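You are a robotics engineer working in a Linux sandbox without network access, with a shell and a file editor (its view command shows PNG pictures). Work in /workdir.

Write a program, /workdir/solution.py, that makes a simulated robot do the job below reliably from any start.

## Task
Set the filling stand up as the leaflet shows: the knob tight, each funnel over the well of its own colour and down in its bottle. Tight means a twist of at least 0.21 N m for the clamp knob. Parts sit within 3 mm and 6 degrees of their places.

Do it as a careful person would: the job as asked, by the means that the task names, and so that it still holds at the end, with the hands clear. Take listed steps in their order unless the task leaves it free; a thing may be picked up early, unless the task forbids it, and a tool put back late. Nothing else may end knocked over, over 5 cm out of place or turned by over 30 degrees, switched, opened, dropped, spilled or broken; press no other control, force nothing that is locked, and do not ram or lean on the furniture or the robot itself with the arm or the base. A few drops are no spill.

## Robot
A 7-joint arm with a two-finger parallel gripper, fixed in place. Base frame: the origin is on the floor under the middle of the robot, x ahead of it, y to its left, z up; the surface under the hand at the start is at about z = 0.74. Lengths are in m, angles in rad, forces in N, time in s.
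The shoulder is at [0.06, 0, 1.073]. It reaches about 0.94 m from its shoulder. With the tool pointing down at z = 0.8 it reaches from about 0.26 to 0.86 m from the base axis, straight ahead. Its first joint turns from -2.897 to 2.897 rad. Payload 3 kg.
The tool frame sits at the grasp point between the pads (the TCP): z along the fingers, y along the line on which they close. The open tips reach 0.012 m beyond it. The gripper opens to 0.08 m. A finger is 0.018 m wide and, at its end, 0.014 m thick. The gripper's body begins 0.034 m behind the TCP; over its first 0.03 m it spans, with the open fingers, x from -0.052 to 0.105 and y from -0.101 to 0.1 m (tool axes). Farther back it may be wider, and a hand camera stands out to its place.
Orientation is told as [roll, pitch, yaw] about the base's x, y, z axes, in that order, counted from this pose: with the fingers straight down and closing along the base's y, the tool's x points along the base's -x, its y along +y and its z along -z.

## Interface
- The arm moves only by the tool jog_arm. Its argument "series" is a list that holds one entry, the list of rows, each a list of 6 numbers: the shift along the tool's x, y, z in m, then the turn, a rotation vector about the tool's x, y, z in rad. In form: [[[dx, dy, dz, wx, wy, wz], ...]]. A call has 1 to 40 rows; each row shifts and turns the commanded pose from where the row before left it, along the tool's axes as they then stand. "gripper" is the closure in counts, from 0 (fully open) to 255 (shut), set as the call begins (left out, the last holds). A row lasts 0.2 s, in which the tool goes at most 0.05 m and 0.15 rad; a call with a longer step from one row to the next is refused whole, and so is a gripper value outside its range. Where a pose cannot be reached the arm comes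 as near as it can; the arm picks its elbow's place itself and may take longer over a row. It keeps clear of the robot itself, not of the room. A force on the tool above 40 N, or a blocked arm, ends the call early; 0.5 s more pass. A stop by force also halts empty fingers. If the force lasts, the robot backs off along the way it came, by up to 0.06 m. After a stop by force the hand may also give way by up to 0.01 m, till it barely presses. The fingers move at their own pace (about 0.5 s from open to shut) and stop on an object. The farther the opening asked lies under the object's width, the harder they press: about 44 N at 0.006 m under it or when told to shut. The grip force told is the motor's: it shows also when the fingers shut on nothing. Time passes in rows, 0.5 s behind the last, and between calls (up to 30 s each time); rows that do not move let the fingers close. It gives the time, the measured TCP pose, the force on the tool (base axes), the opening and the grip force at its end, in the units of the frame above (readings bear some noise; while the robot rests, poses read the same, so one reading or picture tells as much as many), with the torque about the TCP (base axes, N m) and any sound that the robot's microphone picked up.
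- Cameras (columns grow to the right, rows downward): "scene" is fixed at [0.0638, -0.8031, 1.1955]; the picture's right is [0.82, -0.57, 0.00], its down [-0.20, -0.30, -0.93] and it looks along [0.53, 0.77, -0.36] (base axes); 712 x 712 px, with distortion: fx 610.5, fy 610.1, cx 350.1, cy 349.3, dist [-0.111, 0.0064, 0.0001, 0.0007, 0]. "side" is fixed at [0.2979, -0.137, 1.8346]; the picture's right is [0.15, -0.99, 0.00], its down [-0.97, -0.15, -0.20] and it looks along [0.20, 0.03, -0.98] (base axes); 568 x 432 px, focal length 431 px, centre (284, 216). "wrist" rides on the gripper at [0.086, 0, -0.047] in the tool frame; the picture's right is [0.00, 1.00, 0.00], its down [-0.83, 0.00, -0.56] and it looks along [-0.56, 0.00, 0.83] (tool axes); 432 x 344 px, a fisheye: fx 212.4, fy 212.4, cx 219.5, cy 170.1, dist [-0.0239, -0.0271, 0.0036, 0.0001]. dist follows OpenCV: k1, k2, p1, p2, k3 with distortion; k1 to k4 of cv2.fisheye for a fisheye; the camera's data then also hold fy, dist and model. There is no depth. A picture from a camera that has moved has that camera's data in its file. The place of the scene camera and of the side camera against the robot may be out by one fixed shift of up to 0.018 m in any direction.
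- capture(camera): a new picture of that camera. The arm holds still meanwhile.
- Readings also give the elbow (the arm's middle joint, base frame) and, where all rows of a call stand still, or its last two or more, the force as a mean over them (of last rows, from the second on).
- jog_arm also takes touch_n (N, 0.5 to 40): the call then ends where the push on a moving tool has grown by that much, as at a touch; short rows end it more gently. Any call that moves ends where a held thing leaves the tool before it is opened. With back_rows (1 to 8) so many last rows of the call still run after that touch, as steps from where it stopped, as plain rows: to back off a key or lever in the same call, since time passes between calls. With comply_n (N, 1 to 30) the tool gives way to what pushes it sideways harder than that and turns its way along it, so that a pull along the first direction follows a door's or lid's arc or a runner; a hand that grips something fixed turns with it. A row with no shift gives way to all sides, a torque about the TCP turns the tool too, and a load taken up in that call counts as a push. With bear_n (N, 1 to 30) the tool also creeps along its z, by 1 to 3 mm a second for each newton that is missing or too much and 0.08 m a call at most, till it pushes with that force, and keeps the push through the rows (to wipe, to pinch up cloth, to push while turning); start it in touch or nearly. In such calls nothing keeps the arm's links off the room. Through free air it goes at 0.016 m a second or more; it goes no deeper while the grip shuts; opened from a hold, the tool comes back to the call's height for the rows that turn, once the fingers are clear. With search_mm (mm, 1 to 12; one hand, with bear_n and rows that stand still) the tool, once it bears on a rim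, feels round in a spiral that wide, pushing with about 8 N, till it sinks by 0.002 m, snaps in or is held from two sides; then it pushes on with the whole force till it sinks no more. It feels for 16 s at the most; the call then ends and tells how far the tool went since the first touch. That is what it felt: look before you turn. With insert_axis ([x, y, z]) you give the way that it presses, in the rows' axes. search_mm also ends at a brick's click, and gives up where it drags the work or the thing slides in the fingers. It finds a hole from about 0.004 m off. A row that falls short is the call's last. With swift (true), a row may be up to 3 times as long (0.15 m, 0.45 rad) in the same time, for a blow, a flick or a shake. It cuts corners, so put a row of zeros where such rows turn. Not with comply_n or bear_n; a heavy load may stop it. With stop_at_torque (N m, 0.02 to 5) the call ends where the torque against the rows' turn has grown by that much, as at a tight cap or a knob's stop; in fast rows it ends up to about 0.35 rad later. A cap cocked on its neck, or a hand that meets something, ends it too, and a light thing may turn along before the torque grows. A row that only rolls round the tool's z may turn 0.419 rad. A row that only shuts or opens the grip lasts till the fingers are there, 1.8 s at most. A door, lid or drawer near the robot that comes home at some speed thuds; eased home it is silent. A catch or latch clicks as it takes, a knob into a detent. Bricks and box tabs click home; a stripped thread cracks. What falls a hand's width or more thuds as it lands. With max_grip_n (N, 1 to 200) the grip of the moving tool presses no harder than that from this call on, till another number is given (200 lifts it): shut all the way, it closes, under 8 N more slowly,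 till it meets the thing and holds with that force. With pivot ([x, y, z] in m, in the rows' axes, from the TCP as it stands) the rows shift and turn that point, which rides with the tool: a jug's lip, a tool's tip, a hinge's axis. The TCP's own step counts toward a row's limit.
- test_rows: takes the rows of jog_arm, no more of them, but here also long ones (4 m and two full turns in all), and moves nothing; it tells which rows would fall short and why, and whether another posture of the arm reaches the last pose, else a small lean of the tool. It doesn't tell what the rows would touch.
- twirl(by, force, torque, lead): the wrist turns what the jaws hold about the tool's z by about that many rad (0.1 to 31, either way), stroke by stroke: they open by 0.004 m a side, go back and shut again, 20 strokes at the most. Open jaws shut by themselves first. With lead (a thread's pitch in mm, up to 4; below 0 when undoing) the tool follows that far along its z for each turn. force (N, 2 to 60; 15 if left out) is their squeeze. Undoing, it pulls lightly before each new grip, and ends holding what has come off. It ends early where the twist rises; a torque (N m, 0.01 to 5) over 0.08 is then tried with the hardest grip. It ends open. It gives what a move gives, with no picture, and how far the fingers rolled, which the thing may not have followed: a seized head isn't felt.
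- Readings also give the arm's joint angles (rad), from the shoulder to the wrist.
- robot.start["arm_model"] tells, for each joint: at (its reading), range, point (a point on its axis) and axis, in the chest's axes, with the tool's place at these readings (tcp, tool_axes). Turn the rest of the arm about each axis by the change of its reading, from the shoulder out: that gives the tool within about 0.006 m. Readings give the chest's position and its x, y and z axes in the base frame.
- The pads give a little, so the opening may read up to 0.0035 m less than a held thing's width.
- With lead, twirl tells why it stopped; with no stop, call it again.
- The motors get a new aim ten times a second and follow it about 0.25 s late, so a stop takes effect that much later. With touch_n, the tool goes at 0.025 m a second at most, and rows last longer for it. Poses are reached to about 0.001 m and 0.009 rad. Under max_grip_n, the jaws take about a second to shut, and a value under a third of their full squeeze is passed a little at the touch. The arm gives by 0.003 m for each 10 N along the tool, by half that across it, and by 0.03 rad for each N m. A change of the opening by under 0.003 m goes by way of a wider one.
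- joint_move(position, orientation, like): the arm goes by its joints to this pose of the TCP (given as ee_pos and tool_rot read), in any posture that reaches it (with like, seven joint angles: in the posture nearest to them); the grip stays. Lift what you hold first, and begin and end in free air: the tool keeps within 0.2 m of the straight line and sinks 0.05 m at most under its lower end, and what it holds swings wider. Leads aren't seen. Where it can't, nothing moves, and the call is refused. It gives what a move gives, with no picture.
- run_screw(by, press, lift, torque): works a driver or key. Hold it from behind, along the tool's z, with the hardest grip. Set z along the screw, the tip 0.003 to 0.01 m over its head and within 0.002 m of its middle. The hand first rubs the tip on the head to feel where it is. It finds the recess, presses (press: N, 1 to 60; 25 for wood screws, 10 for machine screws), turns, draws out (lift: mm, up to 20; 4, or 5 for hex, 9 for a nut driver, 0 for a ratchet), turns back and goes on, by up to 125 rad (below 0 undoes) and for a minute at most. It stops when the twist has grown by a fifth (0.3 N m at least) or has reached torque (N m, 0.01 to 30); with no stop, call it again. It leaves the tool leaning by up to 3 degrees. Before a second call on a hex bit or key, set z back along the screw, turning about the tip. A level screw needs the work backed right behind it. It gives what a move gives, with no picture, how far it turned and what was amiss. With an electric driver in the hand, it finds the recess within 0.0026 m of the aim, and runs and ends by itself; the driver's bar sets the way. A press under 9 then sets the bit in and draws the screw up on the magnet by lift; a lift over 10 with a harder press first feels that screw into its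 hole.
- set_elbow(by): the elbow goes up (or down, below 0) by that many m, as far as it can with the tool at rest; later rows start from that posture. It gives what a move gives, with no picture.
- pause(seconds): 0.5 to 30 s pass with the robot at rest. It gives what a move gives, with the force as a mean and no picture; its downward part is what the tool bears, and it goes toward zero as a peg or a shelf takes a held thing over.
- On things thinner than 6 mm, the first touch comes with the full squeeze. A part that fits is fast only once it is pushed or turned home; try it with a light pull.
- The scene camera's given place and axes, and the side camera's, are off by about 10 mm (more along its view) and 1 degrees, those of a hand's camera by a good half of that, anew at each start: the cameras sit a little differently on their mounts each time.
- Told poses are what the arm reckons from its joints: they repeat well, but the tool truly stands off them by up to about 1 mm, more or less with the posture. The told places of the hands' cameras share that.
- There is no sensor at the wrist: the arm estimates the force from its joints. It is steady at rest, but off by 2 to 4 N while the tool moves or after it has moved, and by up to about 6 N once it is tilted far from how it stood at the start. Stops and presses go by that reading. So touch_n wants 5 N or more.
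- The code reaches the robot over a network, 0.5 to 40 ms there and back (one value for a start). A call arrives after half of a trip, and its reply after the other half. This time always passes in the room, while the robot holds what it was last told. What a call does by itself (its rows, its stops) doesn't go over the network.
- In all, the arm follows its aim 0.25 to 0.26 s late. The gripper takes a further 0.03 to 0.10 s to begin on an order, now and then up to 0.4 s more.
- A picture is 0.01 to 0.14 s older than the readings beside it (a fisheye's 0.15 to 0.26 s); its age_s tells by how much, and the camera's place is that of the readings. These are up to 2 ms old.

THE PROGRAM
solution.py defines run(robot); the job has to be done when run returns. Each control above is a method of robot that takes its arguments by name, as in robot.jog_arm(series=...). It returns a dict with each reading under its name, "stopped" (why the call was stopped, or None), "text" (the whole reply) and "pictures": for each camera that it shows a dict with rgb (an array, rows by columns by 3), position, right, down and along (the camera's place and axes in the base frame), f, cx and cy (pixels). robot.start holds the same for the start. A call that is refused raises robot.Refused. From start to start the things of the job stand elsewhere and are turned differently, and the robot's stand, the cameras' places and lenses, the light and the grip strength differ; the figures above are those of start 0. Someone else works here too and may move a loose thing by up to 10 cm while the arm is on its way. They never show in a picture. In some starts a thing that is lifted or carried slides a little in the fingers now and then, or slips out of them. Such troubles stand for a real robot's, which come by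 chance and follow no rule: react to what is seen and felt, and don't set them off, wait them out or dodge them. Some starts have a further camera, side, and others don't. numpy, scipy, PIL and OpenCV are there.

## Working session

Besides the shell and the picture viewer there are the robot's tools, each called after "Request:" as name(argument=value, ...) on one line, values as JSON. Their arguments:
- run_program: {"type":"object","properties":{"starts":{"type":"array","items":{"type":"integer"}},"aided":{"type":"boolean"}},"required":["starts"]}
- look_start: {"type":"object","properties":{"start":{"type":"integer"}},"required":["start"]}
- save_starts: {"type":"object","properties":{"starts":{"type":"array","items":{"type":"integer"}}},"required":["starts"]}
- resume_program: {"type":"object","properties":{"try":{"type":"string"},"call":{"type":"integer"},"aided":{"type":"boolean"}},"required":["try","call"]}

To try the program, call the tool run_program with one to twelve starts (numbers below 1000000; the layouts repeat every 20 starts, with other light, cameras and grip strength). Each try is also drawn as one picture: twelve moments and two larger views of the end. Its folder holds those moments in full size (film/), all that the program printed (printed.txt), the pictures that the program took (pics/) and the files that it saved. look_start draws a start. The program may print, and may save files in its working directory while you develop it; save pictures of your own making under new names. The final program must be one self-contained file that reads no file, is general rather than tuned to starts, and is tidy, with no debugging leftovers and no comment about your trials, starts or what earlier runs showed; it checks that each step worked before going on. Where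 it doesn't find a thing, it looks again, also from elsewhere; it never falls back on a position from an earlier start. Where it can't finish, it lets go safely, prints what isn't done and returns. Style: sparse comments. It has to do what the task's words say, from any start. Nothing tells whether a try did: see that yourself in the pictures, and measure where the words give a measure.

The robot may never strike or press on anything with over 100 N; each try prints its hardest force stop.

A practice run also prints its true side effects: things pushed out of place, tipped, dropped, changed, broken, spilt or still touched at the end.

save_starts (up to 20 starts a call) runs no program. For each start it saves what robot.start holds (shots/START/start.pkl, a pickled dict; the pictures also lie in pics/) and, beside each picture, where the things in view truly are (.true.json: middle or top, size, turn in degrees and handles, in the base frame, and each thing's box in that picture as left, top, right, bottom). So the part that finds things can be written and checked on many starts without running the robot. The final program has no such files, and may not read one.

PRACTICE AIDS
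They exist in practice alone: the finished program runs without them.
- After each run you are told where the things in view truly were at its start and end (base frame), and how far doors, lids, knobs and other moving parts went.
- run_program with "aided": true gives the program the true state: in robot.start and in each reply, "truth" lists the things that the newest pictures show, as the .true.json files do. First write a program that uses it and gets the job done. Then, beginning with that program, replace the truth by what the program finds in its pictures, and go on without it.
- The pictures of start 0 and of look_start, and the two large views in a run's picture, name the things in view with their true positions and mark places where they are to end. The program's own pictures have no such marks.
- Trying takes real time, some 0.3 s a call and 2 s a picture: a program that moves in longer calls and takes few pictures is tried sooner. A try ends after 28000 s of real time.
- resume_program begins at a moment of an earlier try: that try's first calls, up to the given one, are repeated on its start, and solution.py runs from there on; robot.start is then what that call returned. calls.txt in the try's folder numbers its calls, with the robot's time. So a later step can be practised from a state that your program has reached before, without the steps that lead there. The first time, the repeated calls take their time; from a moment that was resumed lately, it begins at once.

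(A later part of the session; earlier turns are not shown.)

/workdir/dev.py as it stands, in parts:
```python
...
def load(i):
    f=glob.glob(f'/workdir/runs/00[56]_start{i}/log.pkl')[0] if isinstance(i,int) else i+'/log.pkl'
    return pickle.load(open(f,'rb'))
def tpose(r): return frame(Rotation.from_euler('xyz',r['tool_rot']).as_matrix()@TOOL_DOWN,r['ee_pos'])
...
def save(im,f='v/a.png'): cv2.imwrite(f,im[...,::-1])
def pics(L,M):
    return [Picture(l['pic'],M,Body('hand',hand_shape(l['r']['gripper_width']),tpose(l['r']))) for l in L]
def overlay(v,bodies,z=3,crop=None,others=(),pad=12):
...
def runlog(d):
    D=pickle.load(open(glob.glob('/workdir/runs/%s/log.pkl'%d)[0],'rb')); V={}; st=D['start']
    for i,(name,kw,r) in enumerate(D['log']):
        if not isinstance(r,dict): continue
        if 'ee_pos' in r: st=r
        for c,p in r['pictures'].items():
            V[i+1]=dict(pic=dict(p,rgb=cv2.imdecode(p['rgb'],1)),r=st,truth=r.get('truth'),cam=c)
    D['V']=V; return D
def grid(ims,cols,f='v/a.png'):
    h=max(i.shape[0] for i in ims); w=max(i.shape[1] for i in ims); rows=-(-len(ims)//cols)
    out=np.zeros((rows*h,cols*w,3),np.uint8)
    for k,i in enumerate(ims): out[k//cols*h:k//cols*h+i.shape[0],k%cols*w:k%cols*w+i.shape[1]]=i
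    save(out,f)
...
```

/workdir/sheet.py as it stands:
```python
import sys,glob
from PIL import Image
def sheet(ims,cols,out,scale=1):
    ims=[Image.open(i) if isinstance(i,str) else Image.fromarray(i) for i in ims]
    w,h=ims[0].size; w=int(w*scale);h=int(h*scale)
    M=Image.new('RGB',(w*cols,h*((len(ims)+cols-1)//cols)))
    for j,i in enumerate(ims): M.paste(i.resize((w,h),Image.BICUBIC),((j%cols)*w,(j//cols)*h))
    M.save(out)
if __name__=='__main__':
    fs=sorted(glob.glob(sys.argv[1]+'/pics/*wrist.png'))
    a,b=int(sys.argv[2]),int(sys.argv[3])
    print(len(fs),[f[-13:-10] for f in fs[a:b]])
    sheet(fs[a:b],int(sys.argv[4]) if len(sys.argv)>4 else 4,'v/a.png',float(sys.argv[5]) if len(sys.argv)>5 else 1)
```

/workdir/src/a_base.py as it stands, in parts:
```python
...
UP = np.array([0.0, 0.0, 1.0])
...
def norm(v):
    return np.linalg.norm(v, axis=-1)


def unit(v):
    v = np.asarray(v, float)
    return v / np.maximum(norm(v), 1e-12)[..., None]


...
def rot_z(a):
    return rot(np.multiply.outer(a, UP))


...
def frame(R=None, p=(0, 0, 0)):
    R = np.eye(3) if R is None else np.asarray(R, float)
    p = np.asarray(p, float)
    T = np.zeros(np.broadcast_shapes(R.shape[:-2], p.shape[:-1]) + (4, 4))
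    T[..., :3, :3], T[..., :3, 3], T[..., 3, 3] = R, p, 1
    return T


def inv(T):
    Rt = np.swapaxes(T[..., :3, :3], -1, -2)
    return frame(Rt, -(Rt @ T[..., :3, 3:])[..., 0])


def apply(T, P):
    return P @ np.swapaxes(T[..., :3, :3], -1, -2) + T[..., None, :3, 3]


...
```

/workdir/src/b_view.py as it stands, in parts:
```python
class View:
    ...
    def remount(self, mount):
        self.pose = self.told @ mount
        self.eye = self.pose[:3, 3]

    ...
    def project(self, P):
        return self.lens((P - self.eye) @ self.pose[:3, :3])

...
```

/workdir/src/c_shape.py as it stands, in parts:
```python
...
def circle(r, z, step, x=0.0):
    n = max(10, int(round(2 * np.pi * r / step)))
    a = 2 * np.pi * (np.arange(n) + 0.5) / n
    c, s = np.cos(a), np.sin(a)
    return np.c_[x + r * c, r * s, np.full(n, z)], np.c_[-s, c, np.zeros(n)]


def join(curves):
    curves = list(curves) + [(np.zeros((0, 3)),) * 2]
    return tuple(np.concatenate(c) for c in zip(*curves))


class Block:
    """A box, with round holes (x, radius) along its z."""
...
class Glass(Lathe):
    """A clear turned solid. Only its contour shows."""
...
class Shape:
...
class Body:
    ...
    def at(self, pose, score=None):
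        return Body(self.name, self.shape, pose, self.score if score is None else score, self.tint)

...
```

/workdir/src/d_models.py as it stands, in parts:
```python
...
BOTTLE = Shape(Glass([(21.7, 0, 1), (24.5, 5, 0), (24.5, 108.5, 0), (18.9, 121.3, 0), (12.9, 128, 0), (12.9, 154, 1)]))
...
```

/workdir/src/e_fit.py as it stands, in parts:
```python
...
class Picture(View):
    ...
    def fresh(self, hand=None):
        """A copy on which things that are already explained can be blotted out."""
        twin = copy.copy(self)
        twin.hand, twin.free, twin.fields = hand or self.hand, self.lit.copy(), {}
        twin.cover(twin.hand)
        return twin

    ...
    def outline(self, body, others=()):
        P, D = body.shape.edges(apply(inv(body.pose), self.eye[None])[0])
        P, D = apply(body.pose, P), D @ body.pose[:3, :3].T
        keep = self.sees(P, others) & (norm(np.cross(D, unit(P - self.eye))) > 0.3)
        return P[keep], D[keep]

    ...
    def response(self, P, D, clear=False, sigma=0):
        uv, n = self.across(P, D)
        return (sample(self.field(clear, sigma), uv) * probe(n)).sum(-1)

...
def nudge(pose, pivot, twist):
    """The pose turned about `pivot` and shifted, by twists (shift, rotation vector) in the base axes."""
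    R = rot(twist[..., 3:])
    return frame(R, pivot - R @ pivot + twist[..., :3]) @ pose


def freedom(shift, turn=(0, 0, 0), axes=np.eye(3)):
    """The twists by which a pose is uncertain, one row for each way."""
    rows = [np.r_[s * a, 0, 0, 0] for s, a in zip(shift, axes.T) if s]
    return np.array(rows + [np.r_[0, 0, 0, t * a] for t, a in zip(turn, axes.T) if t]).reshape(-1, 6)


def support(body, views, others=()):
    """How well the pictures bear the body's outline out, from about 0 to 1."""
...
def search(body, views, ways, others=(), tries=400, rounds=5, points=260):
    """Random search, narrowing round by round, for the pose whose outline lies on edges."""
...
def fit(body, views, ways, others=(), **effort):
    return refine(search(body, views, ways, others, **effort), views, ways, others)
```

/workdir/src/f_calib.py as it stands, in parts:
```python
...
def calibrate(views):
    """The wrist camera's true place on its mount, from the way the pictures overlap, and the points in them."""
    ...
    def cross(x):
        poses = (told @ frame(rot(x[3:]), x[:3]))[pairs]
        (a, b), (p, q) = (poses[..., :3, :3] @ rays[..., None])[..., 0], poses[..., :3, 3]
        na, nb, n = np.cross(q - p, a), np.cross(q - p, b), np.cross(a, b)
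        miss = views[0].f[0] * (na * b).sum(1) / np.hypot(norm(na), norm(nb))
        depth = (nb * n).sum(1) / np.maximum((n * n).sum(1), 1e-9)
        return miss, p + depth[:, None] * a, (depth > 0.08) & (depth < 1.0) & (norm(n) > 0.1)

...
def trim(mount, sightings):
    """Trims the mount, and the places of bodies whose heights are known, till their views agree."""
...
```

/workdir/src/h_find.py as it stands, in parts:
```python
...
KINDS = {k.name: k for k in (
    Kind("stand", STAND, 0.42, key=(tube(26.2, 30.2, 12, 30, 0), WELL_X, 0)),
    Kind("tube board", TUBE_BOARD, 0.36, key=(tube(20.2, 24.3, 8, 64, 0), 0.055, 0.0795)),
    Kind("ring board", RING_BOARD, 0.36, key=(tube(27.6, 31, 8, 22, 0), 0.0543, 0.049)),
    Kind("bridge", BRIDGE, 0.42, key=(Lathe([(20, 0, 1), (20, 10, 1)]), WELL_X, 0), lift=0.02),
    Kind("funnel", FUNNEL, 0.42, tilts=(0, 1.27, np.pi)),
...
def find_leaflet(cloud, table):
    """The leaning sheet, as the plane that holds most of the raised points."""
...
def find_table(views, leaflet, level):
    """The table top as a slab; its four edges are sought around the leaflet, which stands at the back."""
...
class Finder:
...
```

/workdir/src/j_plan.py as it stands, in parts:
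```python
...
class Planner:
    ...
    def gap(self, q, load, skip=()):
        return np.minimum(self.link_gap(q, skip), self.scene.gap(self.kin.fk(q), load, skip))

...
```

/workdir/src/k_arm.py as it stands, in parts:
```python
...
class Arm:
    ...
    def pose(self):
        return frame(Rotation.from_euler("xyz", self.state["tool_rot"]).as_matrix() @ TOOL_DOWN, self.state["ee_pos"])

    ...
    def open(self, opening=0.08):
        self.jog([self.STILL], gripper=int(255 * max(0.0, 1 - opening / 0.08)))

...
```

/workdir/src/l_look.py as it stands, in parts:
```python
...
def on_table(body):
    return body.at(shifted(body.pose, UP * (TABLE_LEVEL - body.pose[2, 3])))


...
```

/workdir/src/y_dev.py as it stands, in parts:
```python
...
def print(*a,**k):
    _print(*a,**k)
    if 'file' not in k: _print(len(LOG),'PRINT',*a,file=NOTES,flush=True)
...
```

```bash
cd /workdir; export OMP_NUM_THREADS=1 OPENBLAS_NUM_THREADS=1; cat >> dev.py <<'E'
def tbody(t):
    """true body from a truth entry (upright or nearly so)"""
    n=t['name'].split()[-1]; sh=KINDS[n].shape
    R=rot_z(np.radians(t['yaw']))
    mid=0.1055*UP if n=='stand' else sh.middle
    return Body(n,sh,frame(R,np.array(t['centre'])-R@mid))
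def runmount(d,D):
    f=glob.glob('/workdir/runs/%s'%d)[0]+'/mount.npy'
    if 'mount' in D: return D['mount']
    if os.path.exists(f): return np.load(f)
    ks=[k for k in sorted(D['V']) if D['V'][k]['cam']=='wrist'][:17]
    vs=pics([D['V'][k] for k in ks],np.eye(4)); M,_=calibrate(vs[:14])
    for v in vs: v.remount(M)
    st=tbody([t for t in D['V'][ks[-1]]['truth'] if 'stand' in t['name']][0])
    M=trim(M,[(on_table(st),vs)]); np.save(f,M); return M
E
cat > t28.py <<'E'
from dev import *
ims=[]
for d,ks in (('014_start5',(83,119,153,205)),('014_start6',(83,197))):
    D=runlog(d); V=D['V']; M=runmount(d,D); print(M[:3,3]*1000)
    for k in ks:
        v=pics([V[k]],M)[0]; T=tpose(V[k]['r'])
        t=min([t for t in V[k]['truth'] if 'bottle' in t['name']],key=lambda t:norm(t['centre']-T[:3,3]))
        b=tbody(t); c=v.fresh()
        print(k,support(b,[c]))
        im=overlay(v,[b],z=3)[0:1032,300:1000]
        ims.append(cv2.resize(im,None,fx=0.7,fy=0.7,interpolation=cv2.INTER_AREA))
grid(ims,3)
E
python3 t28.py | cut -c1-1500
```

```text
[ 1.1901 -2.162  11.7234]
83 0.2669337015585125
119 0.03474863993857158
153 0.0638128481984095
205 0.19421792168401023
[ 6.8775 -1.2204  0.275 ]
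83 0.06919412413628094
197 0.21871329063874556
```

View /workdir/v/a.png

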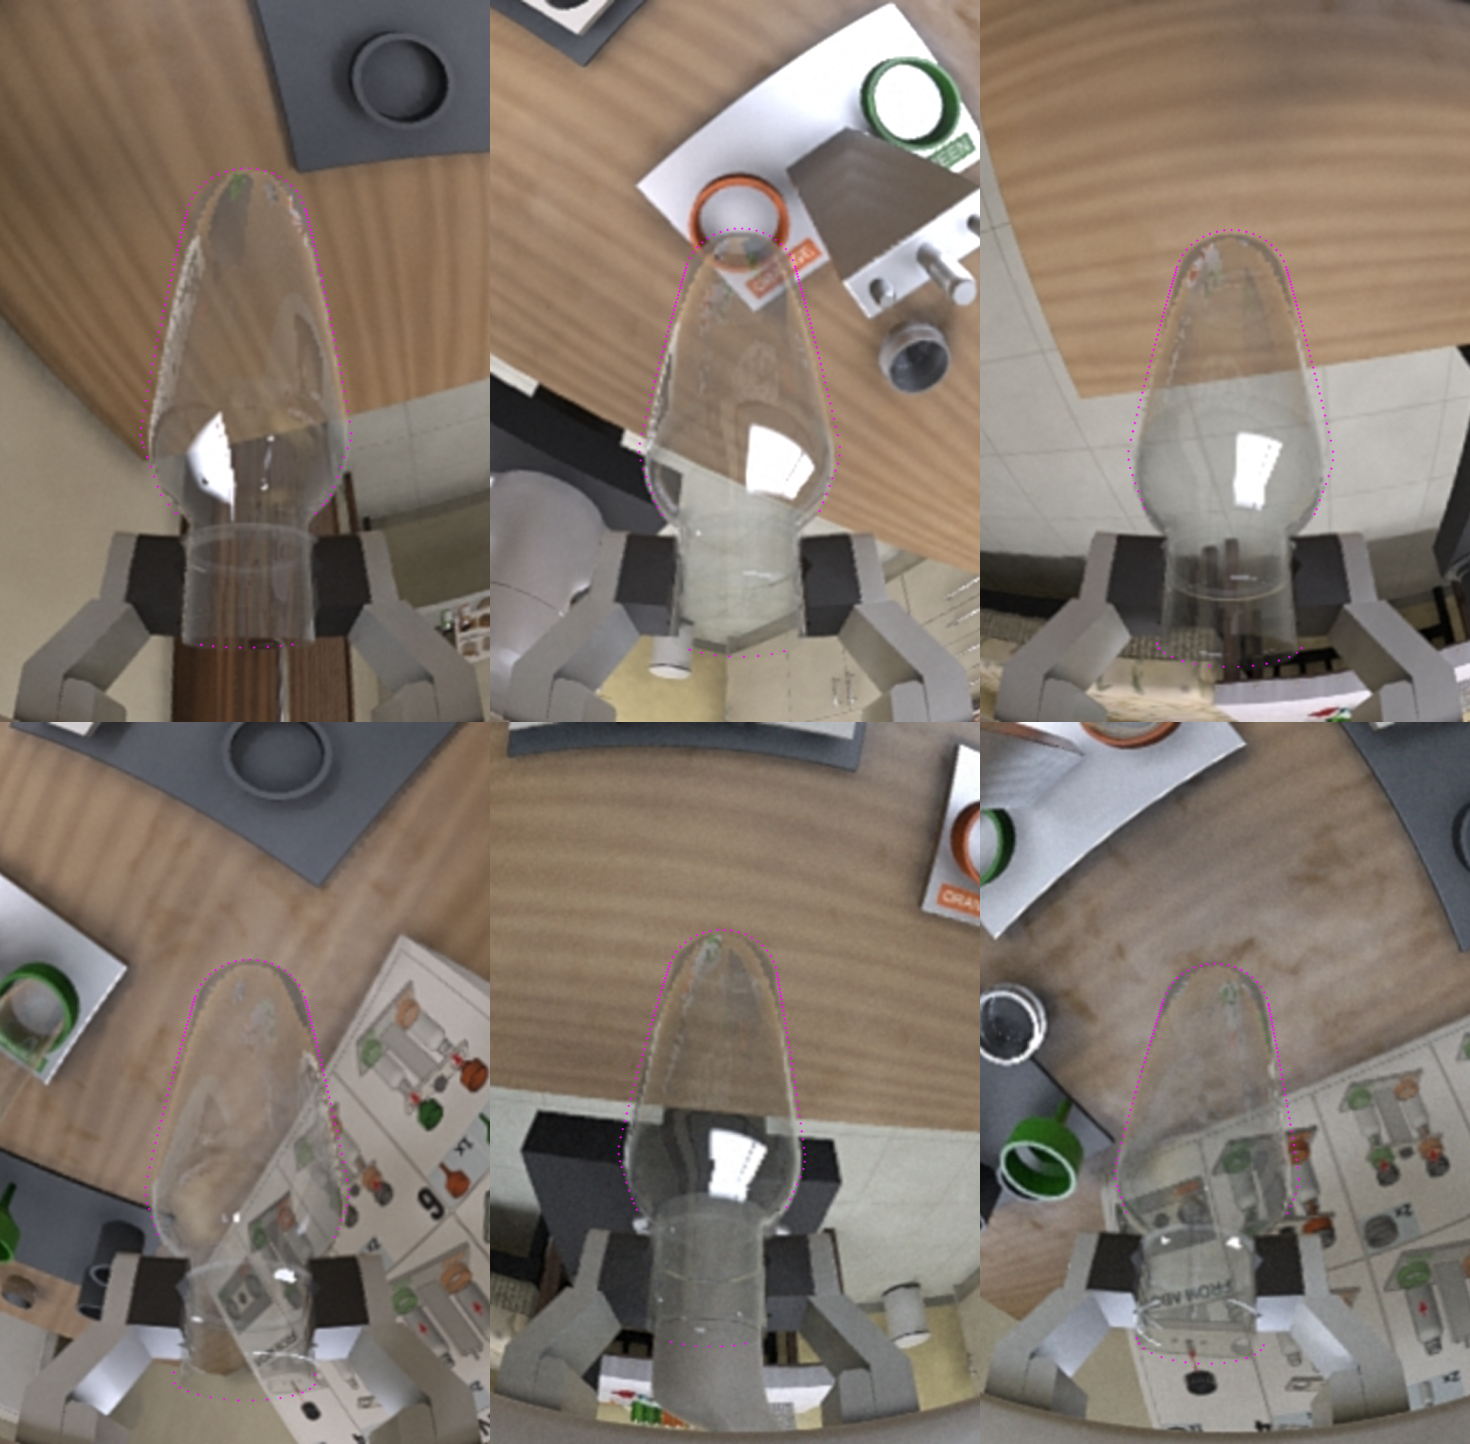

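```bash
cd /workdir; export OMP_NUM_THREADS=1 OPENBLAS_NUM_THREADS=1; cat > t29.py <<'E'
from dev import *
cases=[]
for d in ('014_start5','014_start6'):
    D=runlog(d); V=D['V']; M=runmount(d,D)
    for k in sorted(V)[17:]:
        v=None
        for t in V[k]['truth']:
            if 'bottle' in t['name'] and t['tilt']<=1:
                eye=np.array(V[k]['pic']['position'])
                if norm(eye-t['centre'])<0.3:
                    v=v or pics([V[k]],M)[0].fresh()
                    held=V[k]['r']['gripper_width']<0.027
                    cases.append((d,k,held and norm(tpose(V[k]['r'])[:3,3]-t['centre'])<0.1,t,V[k]))
    cases=[c+(M,) if len(c)==5 else c for c in cases]
print(len(cases),sum(c[2] for c in cases))
pickle.dump(cases,open('v/bcases.pkl','wb'))
ims=[]
for c in [c for c in cases if c[2]][:24:2]:
    v=pics([c[4]],c[5])[0]; b=tbody(c[3]); o=b.pose[:3,3]
    # silhouette map: for each (r,z) the point where a cylinder of radius r is tangent
    e=v.eye-o; far=np.hypot(*e[:2]); way=np.arctan2(e[1],e[0])
    r,z=np.meshgrid(np.arange(-0.03,0.03,0.00025),np.arange(0.165,-0.01,-0.00025))
    a=way+np.sign(r)*np.arccos(np.abs(r)/far)
    P=o+np.dstack([np.abs(r)*np.cos(a),np.abs(r)*np.sin(a),z]); uv=v.project(P).astype(np.float32)
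    im=cv2.remap(v.rgb,uv[...,0],uv[...,1],cv2.INTER_CUBIC)
    for gr in (-25,-20,-15,-10,10,15,20,25):
        for gz in range(0,165,5): cv2.circle(im,(int((gr+30)*4),int((165-gz)*4)),1 if gz%20==0 else 0,(255,0,255),-1)
    ims.append(im)
grid(ims,6)
E
python3 t29.py | cut -c1-1500
```

```text
193 33
```

View /workdir/v/a.png

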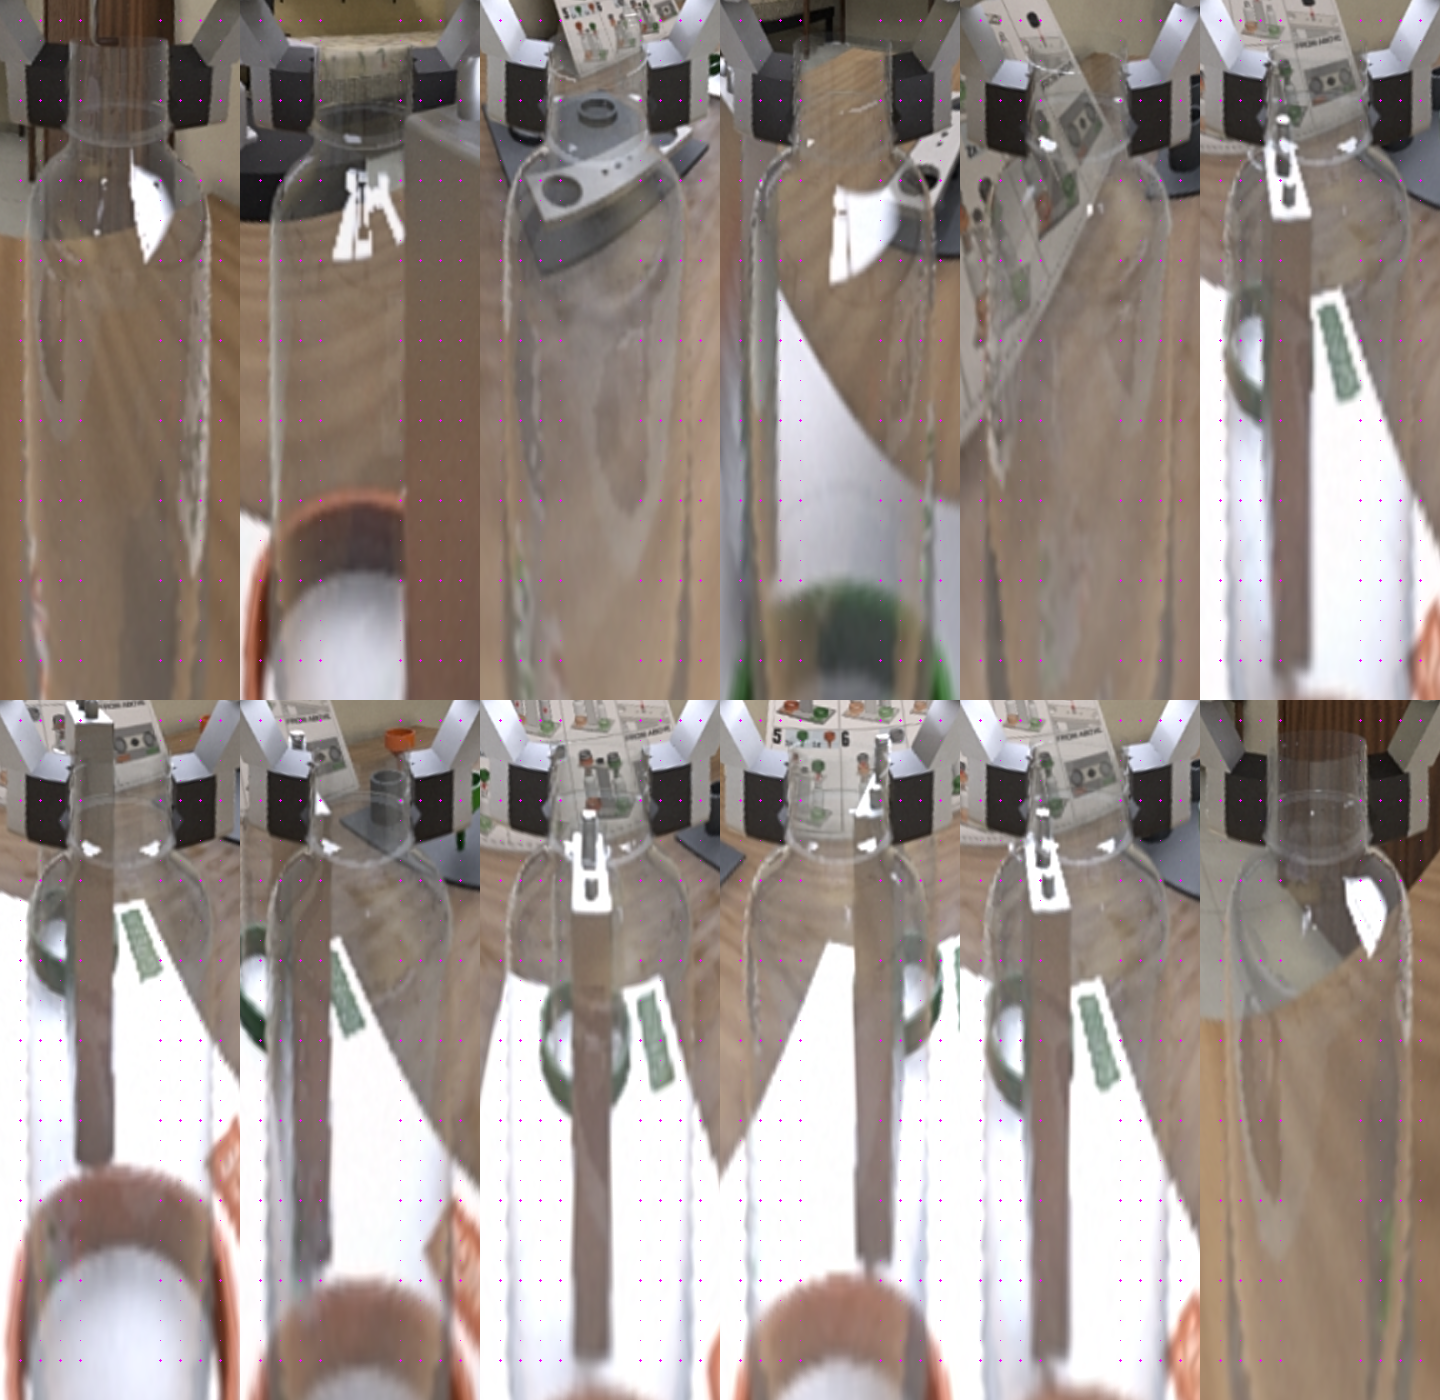

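```bash
cd /workdir; export OMP_NUM_THREADS=1 OPENBLAS_NUM_THREADS=1; cat > t30.py <<'E'
from dev import *
cases=pickle.load(open('v/bcases.pkl','rb'))
ds=np.arange(-4,3.01,0.25)/1000; zb=np.array([-1,3,8,30,60,90,108,115,121,128,140,153,156])/1000
for label,sel in (('held',[c for c in cases if c[2]]),('table',[c for c in cases if not c[2] and c[3]['centre'][2]<0.82][::2]),('well',[c for c in cases if not c[2] and 0.82<c[3]['centre'][2]<0.835][::3])):
    S=np.zeros((len(zb)-1,len(ds))); N=np.zeros(len(zb)-1)
    for c in sel:
        v=pics([c[4]],c[5])[0].fresh(); b=tbody(c[3])
        st=[tbody(t) for t in c[4]['truth'] if 'stand' in t['name']]
        b2=search(b,[v],freedom((0.0004,0.0004,0)),st,tries=60,rounds=2) if 0 else b
        P,D_=v.outline(b2,st)
        if len(P)<10: continue
        Q=apply(inv(b2.pose),P); out=unit(Q*[1,1,0])@b2.pose[:3,:3].T
        R=np.array([v.response(P+d*out,D_,True) for d in ds]).T
        k=np.digitize(Q[:,2],zb)-1
        np.add.at(S,k,R); np.add.at(N,k,1)
    print(label,len(sel))
    print('      '+' '.join('%4.1f'%(d*1000) for d in ds[::2]))
    for i in range(len(N)):
        if N[i]>20: print('%3d-%3d'%(zb[i]*1000,zb[i+1]*1000),' '.join('%4d'%x for x in (S[i]/N[i]*100)[::2]),' peak',ds[np.argmax(S[i])]*1000,int(N[i]))
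E
python3 t30.py | cut -c1-200
```

```text
held 33
      -4.0 -3.5 -3.0 -2.5 -2.0 -1.5 -1.0 -0.5  0.0  0.5  1.0  1.5  2.0  2.5  3.0
  3-  8    8    8   13   22   32   38   37   28   15    4   -1   -3   -3   -3   -4  peak -1.25 718
  8- 30   20   20   17   16   24   34   35   28   15    4    0   -1   -2   -4   -5  peak -1.25 427
 30- 60   11   16   18   20   24   30   32   25   11    0   -5   -7   -8   -8   -8  peak -1.0 671
 60- 90    5   10   12   15   21   24   22   15    5    0   -2   -4   -6   -7   -6  peak -1.5 620
 90-108    4   10   14   17   24   27   19   13   13    1   -9  -10  -10   -9   -8  peak -1.5 378
108-115   -1   -1    1   10   19   21   19   21   20   11    2   -5   -8   -8   -6  peak -0.25 390
115-121    0   -1    4    7    9   12   18   24   30   21    7    1   -3   -6   -4  peak 0.0 114
121-128    6    3    2   14   16   15   24   26   20    9    0   -2   -7  -11   -7  peak -0.75 27
153-156    0    1    2    2    1    1    2    4    6    7    8    7    5    3    2  peak 0.75 355
table 33
      -4.0 -3.5 -3.0 -2.5 -2.0 -1.5 -1.0 -0.5  0.0  0.5  1.0  1.5  2.0  2.5  3.0
  3-  8   12    6    2    3   10   22   37   51   61   63   57   41   22    4   -6  peak 0.25 563
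  8- 30   10   13   16   18   18   18   22   29   42   52   54   45   28   10   -2  peak 0.75 235
 30- 60   16   15   15   14   14   17   22   26   27   28   26   22   15    4   -4  peak 0.5 463
 60- 90   15   18   20   19   18   17   18   23   27   28   25   19    9   -2  -10  peak 0.25 460
 90-108   11   12   15   20   24   26   28   30   34   34   30   22    9   -1   -6  peak 0.25 288
108-115   -2    1    5   11   16   21   23   27   32   36   36   32   24   13    5  peak 0.75 470
115-121  -19  -17  -11   -6   -4   -3   -1    5   13   22   32   43   46   40   27  peak 2.0 82
121-128   -7    0    7   14   16   14    8    2    3   11   17   18   13    5   -2  peak 1.25 303
128-140    0    5    7    9   13   18   20   21   19   12    4    2    7   11   11  peak -0.5 196
140-153   -7   -6   -2    3    8   12   16   20   24   24   19   11    0   -7   -6  peak 0.25 240
153-156   -2   -2   -1    0    1    2    8   16   26   32   28   16    3   -4   -6  peak 0.5 379
well 32
      -4.0 -3.5 -3.0 -2.5 -2.0 -1.5 -1.0 -0.5  0.0  0.5  1.0  1.5  2.0  2.5  3.0
  3-  8   10    5    1   -1    0    4   11   14   11    6    3    2    5    8    8  peak -0.5 81
  8- 30    6    8    8    8    9   10   11   12   11    9    8    6    4    3    4  peak -0.5 219
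 30- 60    6    6    7    8   10   13   16   16   14   10    6    1   -1   -2   -2  peak -0.75 464
 60- 90    2    7   11   13   12   11   14   22   26   26   19    8    0   -3   -7  peak 0.25 411
 90-108    0    8   17   22   20   16   25   35   38   33   20    6   -2   -4   -5  peak 0.0 260
108-115    0    1    5   11   15   18   21   22   23   24   24   19   14    8    0  peak 0.75 373
115-121  -14   -7   -3   -1    3    6    7    9   11   18   24   26   20   12    4  peak 1.5 77
121-128   -1    3    9   11    9    7    6    7    8    9    8    4    0   -2   -3  peak -2.5 259
128-140   -3    1    8   12   12   15   20   21   21   17    8    3    7   12   10  peak -0.25 182
140-153   -2   -1    1    4    6    8    8   10   13   13   11    8    4   -1   -4  peak 0.25 228
153-156    0    1    0   -2   -1    3    9   13   17   19   15    7    1    1    1  peak 0.5 320
```

```bash
cd /workdir; export OMP_NUM_THREADS=1 OPENBLAS_NUM_THREADS=1; cat > t31.py <<'E'
from dev import *
cases=pickle.load(open('v/bcases.pkl','rb'))
ims=[]
for key in [('014_start5',k) for k in (62,66,69,74,77,83)]+[('014_start6',k) for k in (177,181,184,188,191,197)]:
    cs=[c for c in cases if c[:2]==key]
    if not cs: print(key,sorted({c[1] for c in cases if c[0]==key[0]})); continue
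    c=min(cs,key=lambda c:norm(tpose(c[4]['r'])[:2,3]-c[3]['centre'][:2]))
    v=pics([c[4]],c[5])[0]; b=tbody(c[3]); o=b.pose[:3,3]
    e=v.eye-o; far=np.hypot(*e[:2]); way=np.arctan2(e[1],e[0]); print(key,far,e[2])
    r,z=np.meshgrid(np.arange(-0.03,0.03,0.00025),np.arange(0.165,-0.01,-0.00025))
    a=way+np.sign(r)*np.arccos(np.abs(r)/far)
    P=o+np.dstack([np.abs(r)*np.cos(a),np.abs(r)*np.sin(a),z]); uv=v.project(P).astype(np.float32)
    im=cv2.remap(v.rgb,uv[...,0],uv[...,1],cv2.INTER_CUBIC)
    im=np.clip((im-im.mean())*2+128,0,255).astype(np.uint8)
    for gr in (-25,-20,20,25):
        for gz in range(0,165,5): cv2.circle(im,(int((gr+30)*4),int((165-gz)*4)),1 if gz%20==0 else 0,(255,0,255),-1)
    ims.append(im)
grid(ims,6)
E
python3 t31.py | cut -c1-400
```

```text
('014_start5', 62) 0.07147171025487761 0.2827258465874063
('014_start5', 66) 0.13085982807415128 0.25134816406173843
('014_start5', 69) 0.13639712507239857 0.24666109564693395
('014_start5', 74) 0.09584040442703583 0.26420242497185287
('014_start5', 77) 0.08882494478521381 0.2040960258312603
('014_start5', 83) 0.08742856979431314 0.1650134399794586
('014_start6', 177) 0.06855957442482488 0.281160529803004
('014_start6', 181) 0.13044302296924107 0.24925300956563323
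('014_start6', 184) 0.12020078901658393 0.2555053824967388
('014_start6', 188) 0.08778376595387996 0.2899859441842332
('014_start6', 191) 0.08779283523801944 0.22908631156726023
('014_start6', 197) 0.08829368268065983 0.1885823471947743
```

View /workdir/v/a.png

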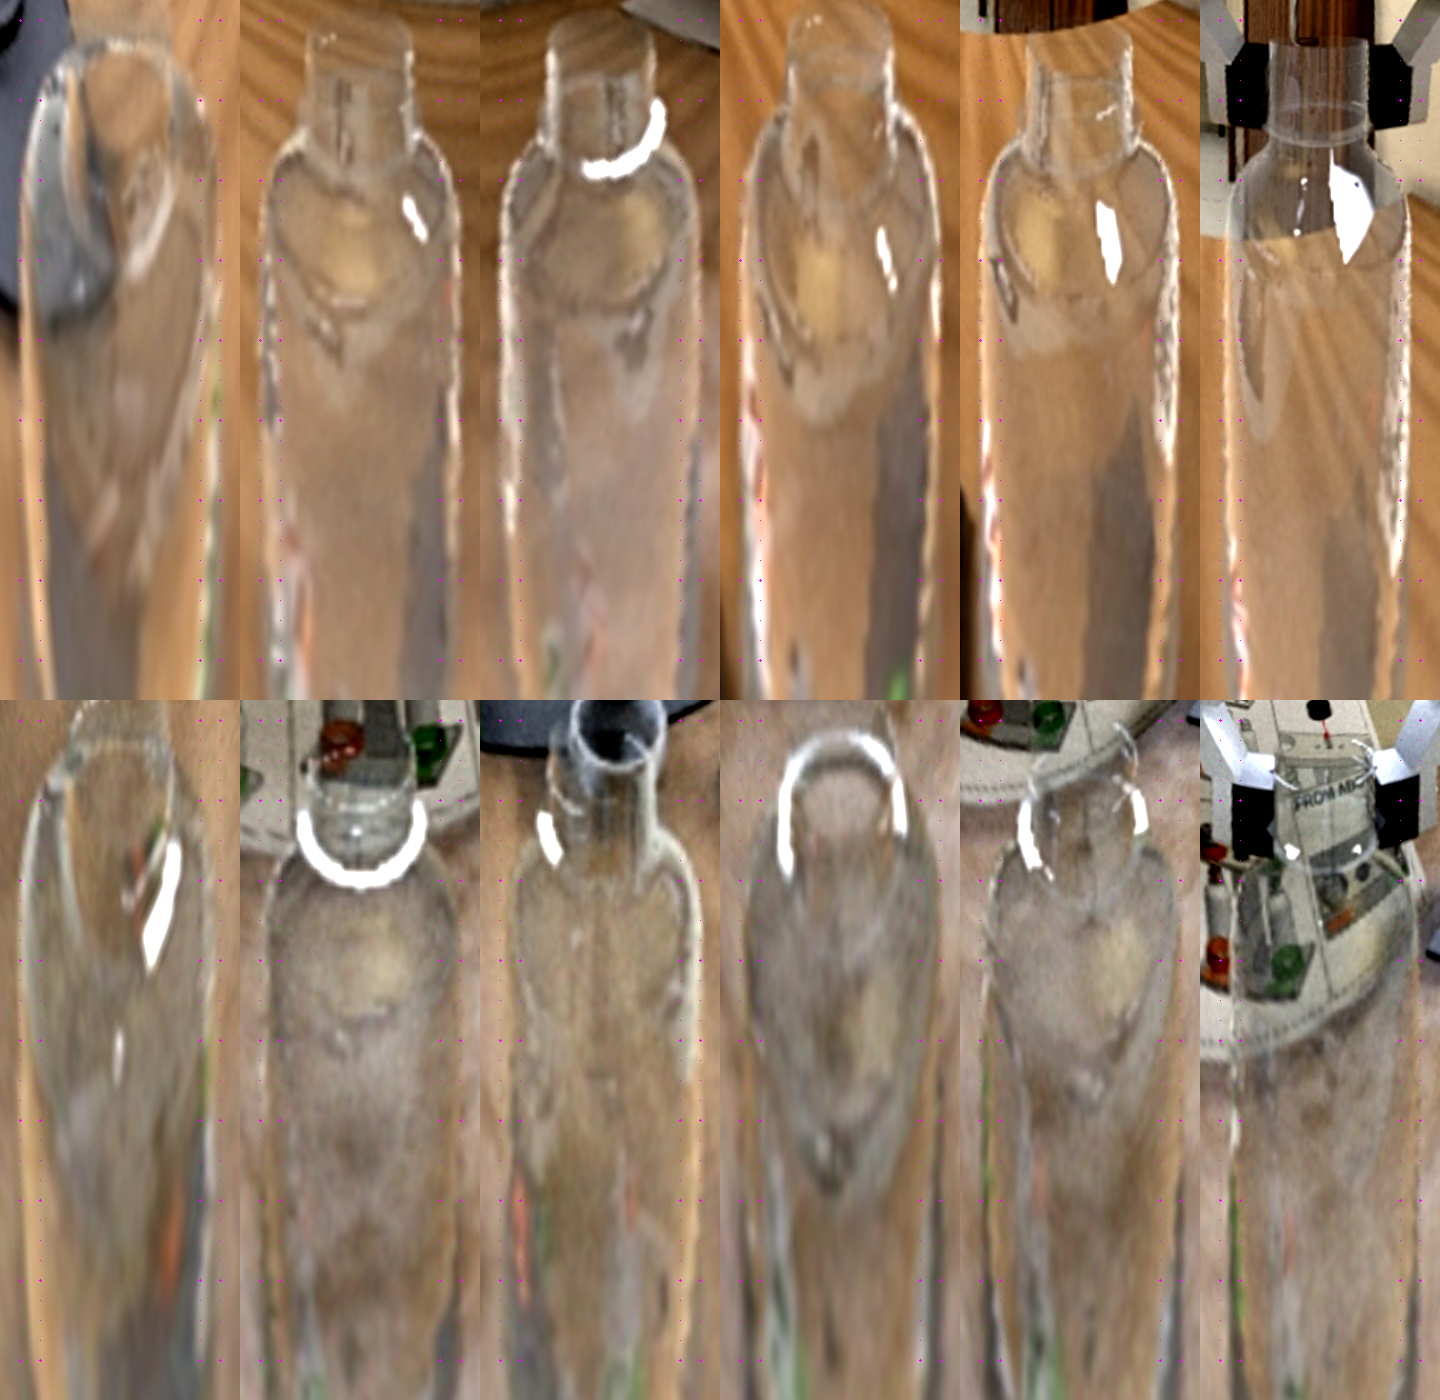

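```bash
cd /workdir; export OMP_NUM_THREADS=1 OPENBLAS_NUM_THREADS=1; cat > t32.py <<'E'
from dev import *
d='014_start6'; D=runlog(d); V=D['V']; M=runmount(d,D)
ks=sorted(V); print(ks)
vs=pics([V[k] for k in ks[:14]],np.eye(4)); M2,cloud=calibrate(vs)
for v in vs: v.remount(M2)
lf=find_leaflet(cloud,0.74); lf=fit(lf,vs,freedom((0.015,0.002,0),(0,0,0.005),lf.pose[:3,:3]))
tb=find_table(Finder(vs,0.74,[lf]).canvases,lf,0.74); print(tb.pose,tb.shape.hi)
tb2=Body('t',Shape(Block(2*tb.shape.hi,(0,0,-0.02),step=0.01)),tb.pose)
sel=[k for k in ks if 104<k<=118]+[k for k in ks if 235<k<=248]
f=Body('bottle',BOTTLE,frame(None,(0.327,-0.396,0.768-0.077)))
ims=[overlay(v,[tb2,f],z=1) for v in pics([V[k] for k in sel],M)]
sel=[k for k in ks if 92<k<=104]+[k for k in ks if 209<k<=221]
for k in sel:
    v=pics([V[k]],M)[0]; bs=[tbody(t) for t in V[k]['truth'] if 'bottle' in t['name'] and t['centre'][2]>0.82]
    ims.append(overlay(v,bs,z=1))
grid(ims,4)
E
python3 t32.py | cut -c1-400
```

```text
[4, 7, 10, 13, 16, 20, 23, 26, 29, 32, 35, 38, 42, 45, 49, 53, 57, 61, 65, 68, 74, 77, 83, 86, 89, 96, 101, 104, 107, 111, 114, 118, 122, 125, 128, 131, 134, 138, 141, 144, 147, 150, 153, 156, 160, 163, 167, 170, 174, 177, 181, 184, 188, 191, 197, 203, 206, 214, 218, 221, 224, 228, 232, 235, 240, 244, 248]
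[[ 0.0042  1.      0.      0.6481]
 [-1.      0.0042  0.     -0.2003]
 [ 0.      0.      1.      0.74  ]
 [ 0.      0.      0.      1.    ]] [0.6495 0.402  0.    ]
```

View /workdir/v/a.png

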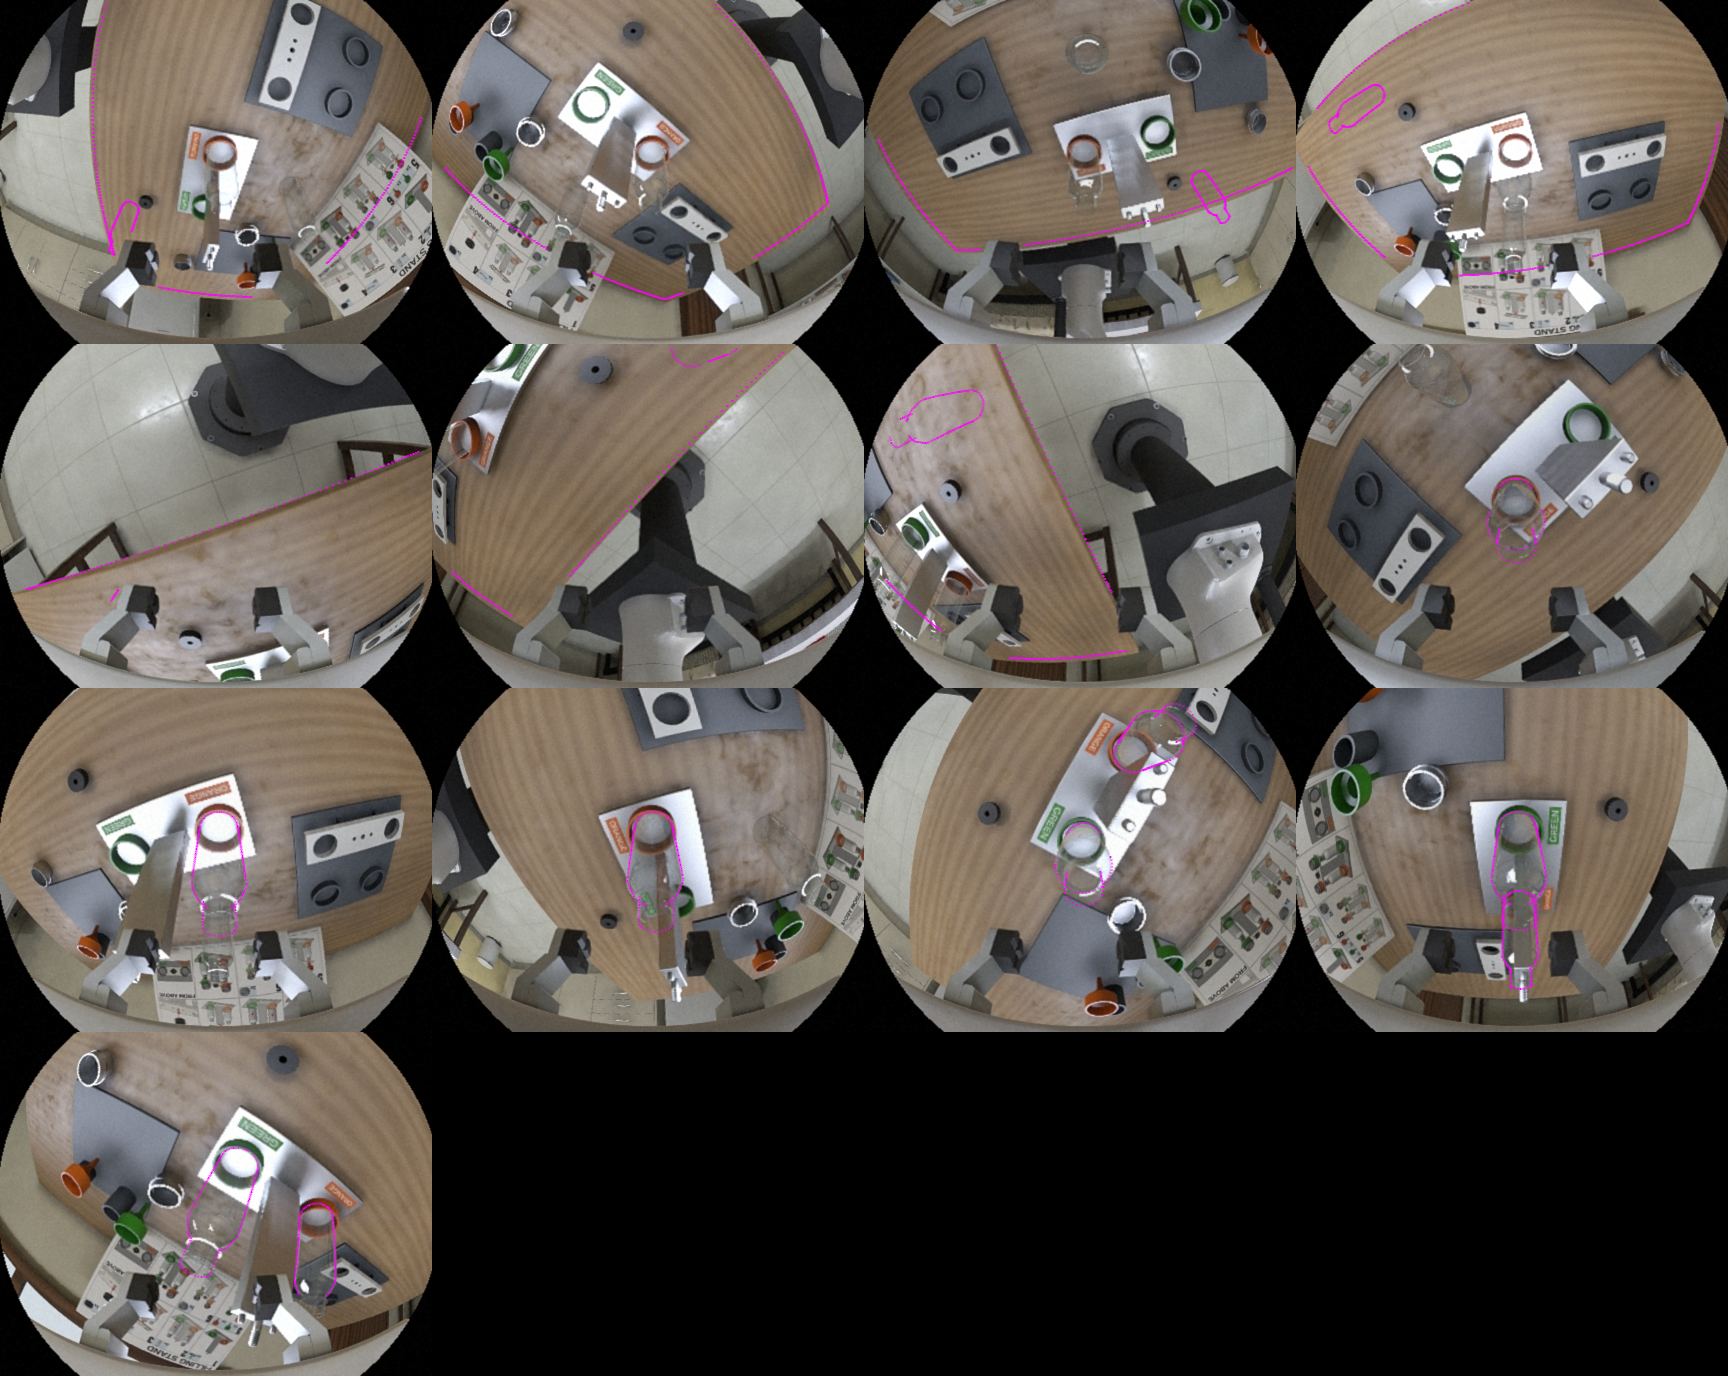

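```bash
cd /workdir; export OMP_NUM_THREADS=1 OPENBLAS_NUM_THREADS=1; cat > t33.py <<'E'
from dev import *
cases=[c for c in pickle.load(open('v/bcases.pkl','rb')) if c[2]]
SL=Shape(Glass([(20.5,0,1),(23.3,5,0),(23.1,105,0),(22.2,113,0),(18.4,121.3,0),(12.5,128,0),(12.5,154,1)]))
rng=np.random.default_rng(1)
for c in cases[::2]:
    v=pics([c[4]],c[5])[0]; tool=tpose(c[4]['r']); cv=v.fresh(); tb=tbody(c[3]); tb.shape=SL
    y=tool[:3,1]; out=[]
    for slide,sw in ((0,0),(0.005,0),(0.002,0.08)):
        piv=tool[:3,3]
        part=tb.at(nudge(tb.pose,piv,np.r_[UP*slide,y*sw]))
        ways=np.vstack([freedom((0.001,0.0002,0.001),axes=tool[:3,:3]),0.012*np.r_[np.cross(y,part.middle-piv),y]])
        kept=support(search(part,[cv],0.4*ways,tries=80,rounds=2),[cv])
        fits=[fit(part,[cv],w*ways,tries=300,rounds=5) for w in (1.5,5)]
        b=max(fits,key=lambda b:b.score-5*norm(b.middle-part.middle))
        e=(b.pose[:3,3]-tb.pose[:3,3])@tool[:3,:3]*1000
        out.append('%.2f %.2f foot %5.1f %5.1f t%.1f'%(kept,b.score,e[0],e[2],np.degrees(gap(b.pose,tb.pose)[1])))
    print(c[0][-1],c[1],' | '.join(out))
E
python3 t33.py | cut -c1-400
```

```text
5 83 0.28 0.47 foot   0.5  -1.1 t0.2 | 0.17 0.47 foot   0.4  -1.1 t0.4 | 0.21 0.45 foot   0.9  -1.2 t0.4
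5 92 0.18 0.21 foot  -0.8  -1.0 t0.7 | 0.14 0.21 foot  -0.7  -1.2 t0.7 | 0.06 0.22 foot  -0.6  -1.3 t1.0
5 125 0.30 0.47 foot   0.3   0.8 t0.7 | 0.20 0.48 foot   1.0  -1.6 t0.1 | 0.03 0.48 foot   1.1  -1.5 t0.0
5 160 0.27 0.39 foot  -1.8   3.4 t1.4 | 0.22 0.39 foot  -1.8   3.4 t1.4 | 0.05 0.39 foot  -1.8   3.4 t1.4
5 205 0.38 0.38 foot   1.6   0.3 t2.5 | 0.26 0.38 foot   1.5   0.2 t2.3 | 0.00 0.39 foot   1.5   0.2 t2.1
5 276 0.32 0.35 foot   1.7  -2.0 t0.6 | 0.28 0.35 foot   1.6  -2.8 t0.3 | 0.06 0.35 foot   1.7  -1.9 t0.8
5 283 0.31 0.33 foot  -0.4   0.1 t0.4 | 0.25 0.33 foot  -0.5   0.2 t0.5 | 0.10 0.32 foot   0.5  -2.1 t0.4
5 314 0.28 0.31 foot   0.8  -1.1 t0.5 | 0.29 0.29 foot   2.0  -4.1 t0.8 | 0.11 0.30 foot   2.1  -4.0 t1.1
5 344 0.46 0.47 foot   0.5   0.6 t0.1 | 0.36 0.47 foot   0.4   0.6 t0.3 | 0.04 0.46 foot   0.9  -0.3 t0.5
5 405 0.21 0.43 foot  -1.9   1.9 t0.3 | 0.20 0.39 foot  -0.4  -2.7 t1.1 | 0.07 0.40 foot  -0.1  -2.8 t1.5
5 435 0.22 0.38 foot   0.5   1.4 t0.8 | 0.15 0.38 foot   0.5   1.4 t0.8 | 0.12 0.38 foot   0.5   1.4 t0.8
5 467 0.52 0.55 foot   0.3  -0.7 t0.6 | 0.43 0.55 foot   0.3  -0.7 t0.6 | 0.06 0.55 foot   0.3  -0.7 t0.6
5 498 0.43 0.46 foot  -0.0  -0.7 t1.2 | 0.41 0.46 foot   0.1  -0.9 t1.2 | 0.04 0.46 foot   0.1  -1.0 t1.1
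5 529 0.38 0.56 foot   1.2  -1.1 t0.3 | 0.29 0.56 foot   1.2  -1.2 t0.4 | 0.23 0.56 foot   1.2  -1.1 t0.4
6 86 0.35 0.36 foot  -1.1  -0.2 t1.0 | 0.29 0.36 foot  -1.1  -0.2 t1.0 | 0.05 0.36 foot  -1.1  -0.2 t1.0
6 197 0.29 0.45 foot   1.5  -0.1 t0.3 | 0.24 0.45 foot   1.3  -0.1 t0.6 | 0.03 0.45 foot   1.3  -0.1 t0.6
6 206 0.23 0.28 foot   0.3   0.1 t2.2 | 0.15 0.28 foot   0.3   0.1 t2.2 | 0.17 0.28 foot   0.2  -0.1 t1.7
```

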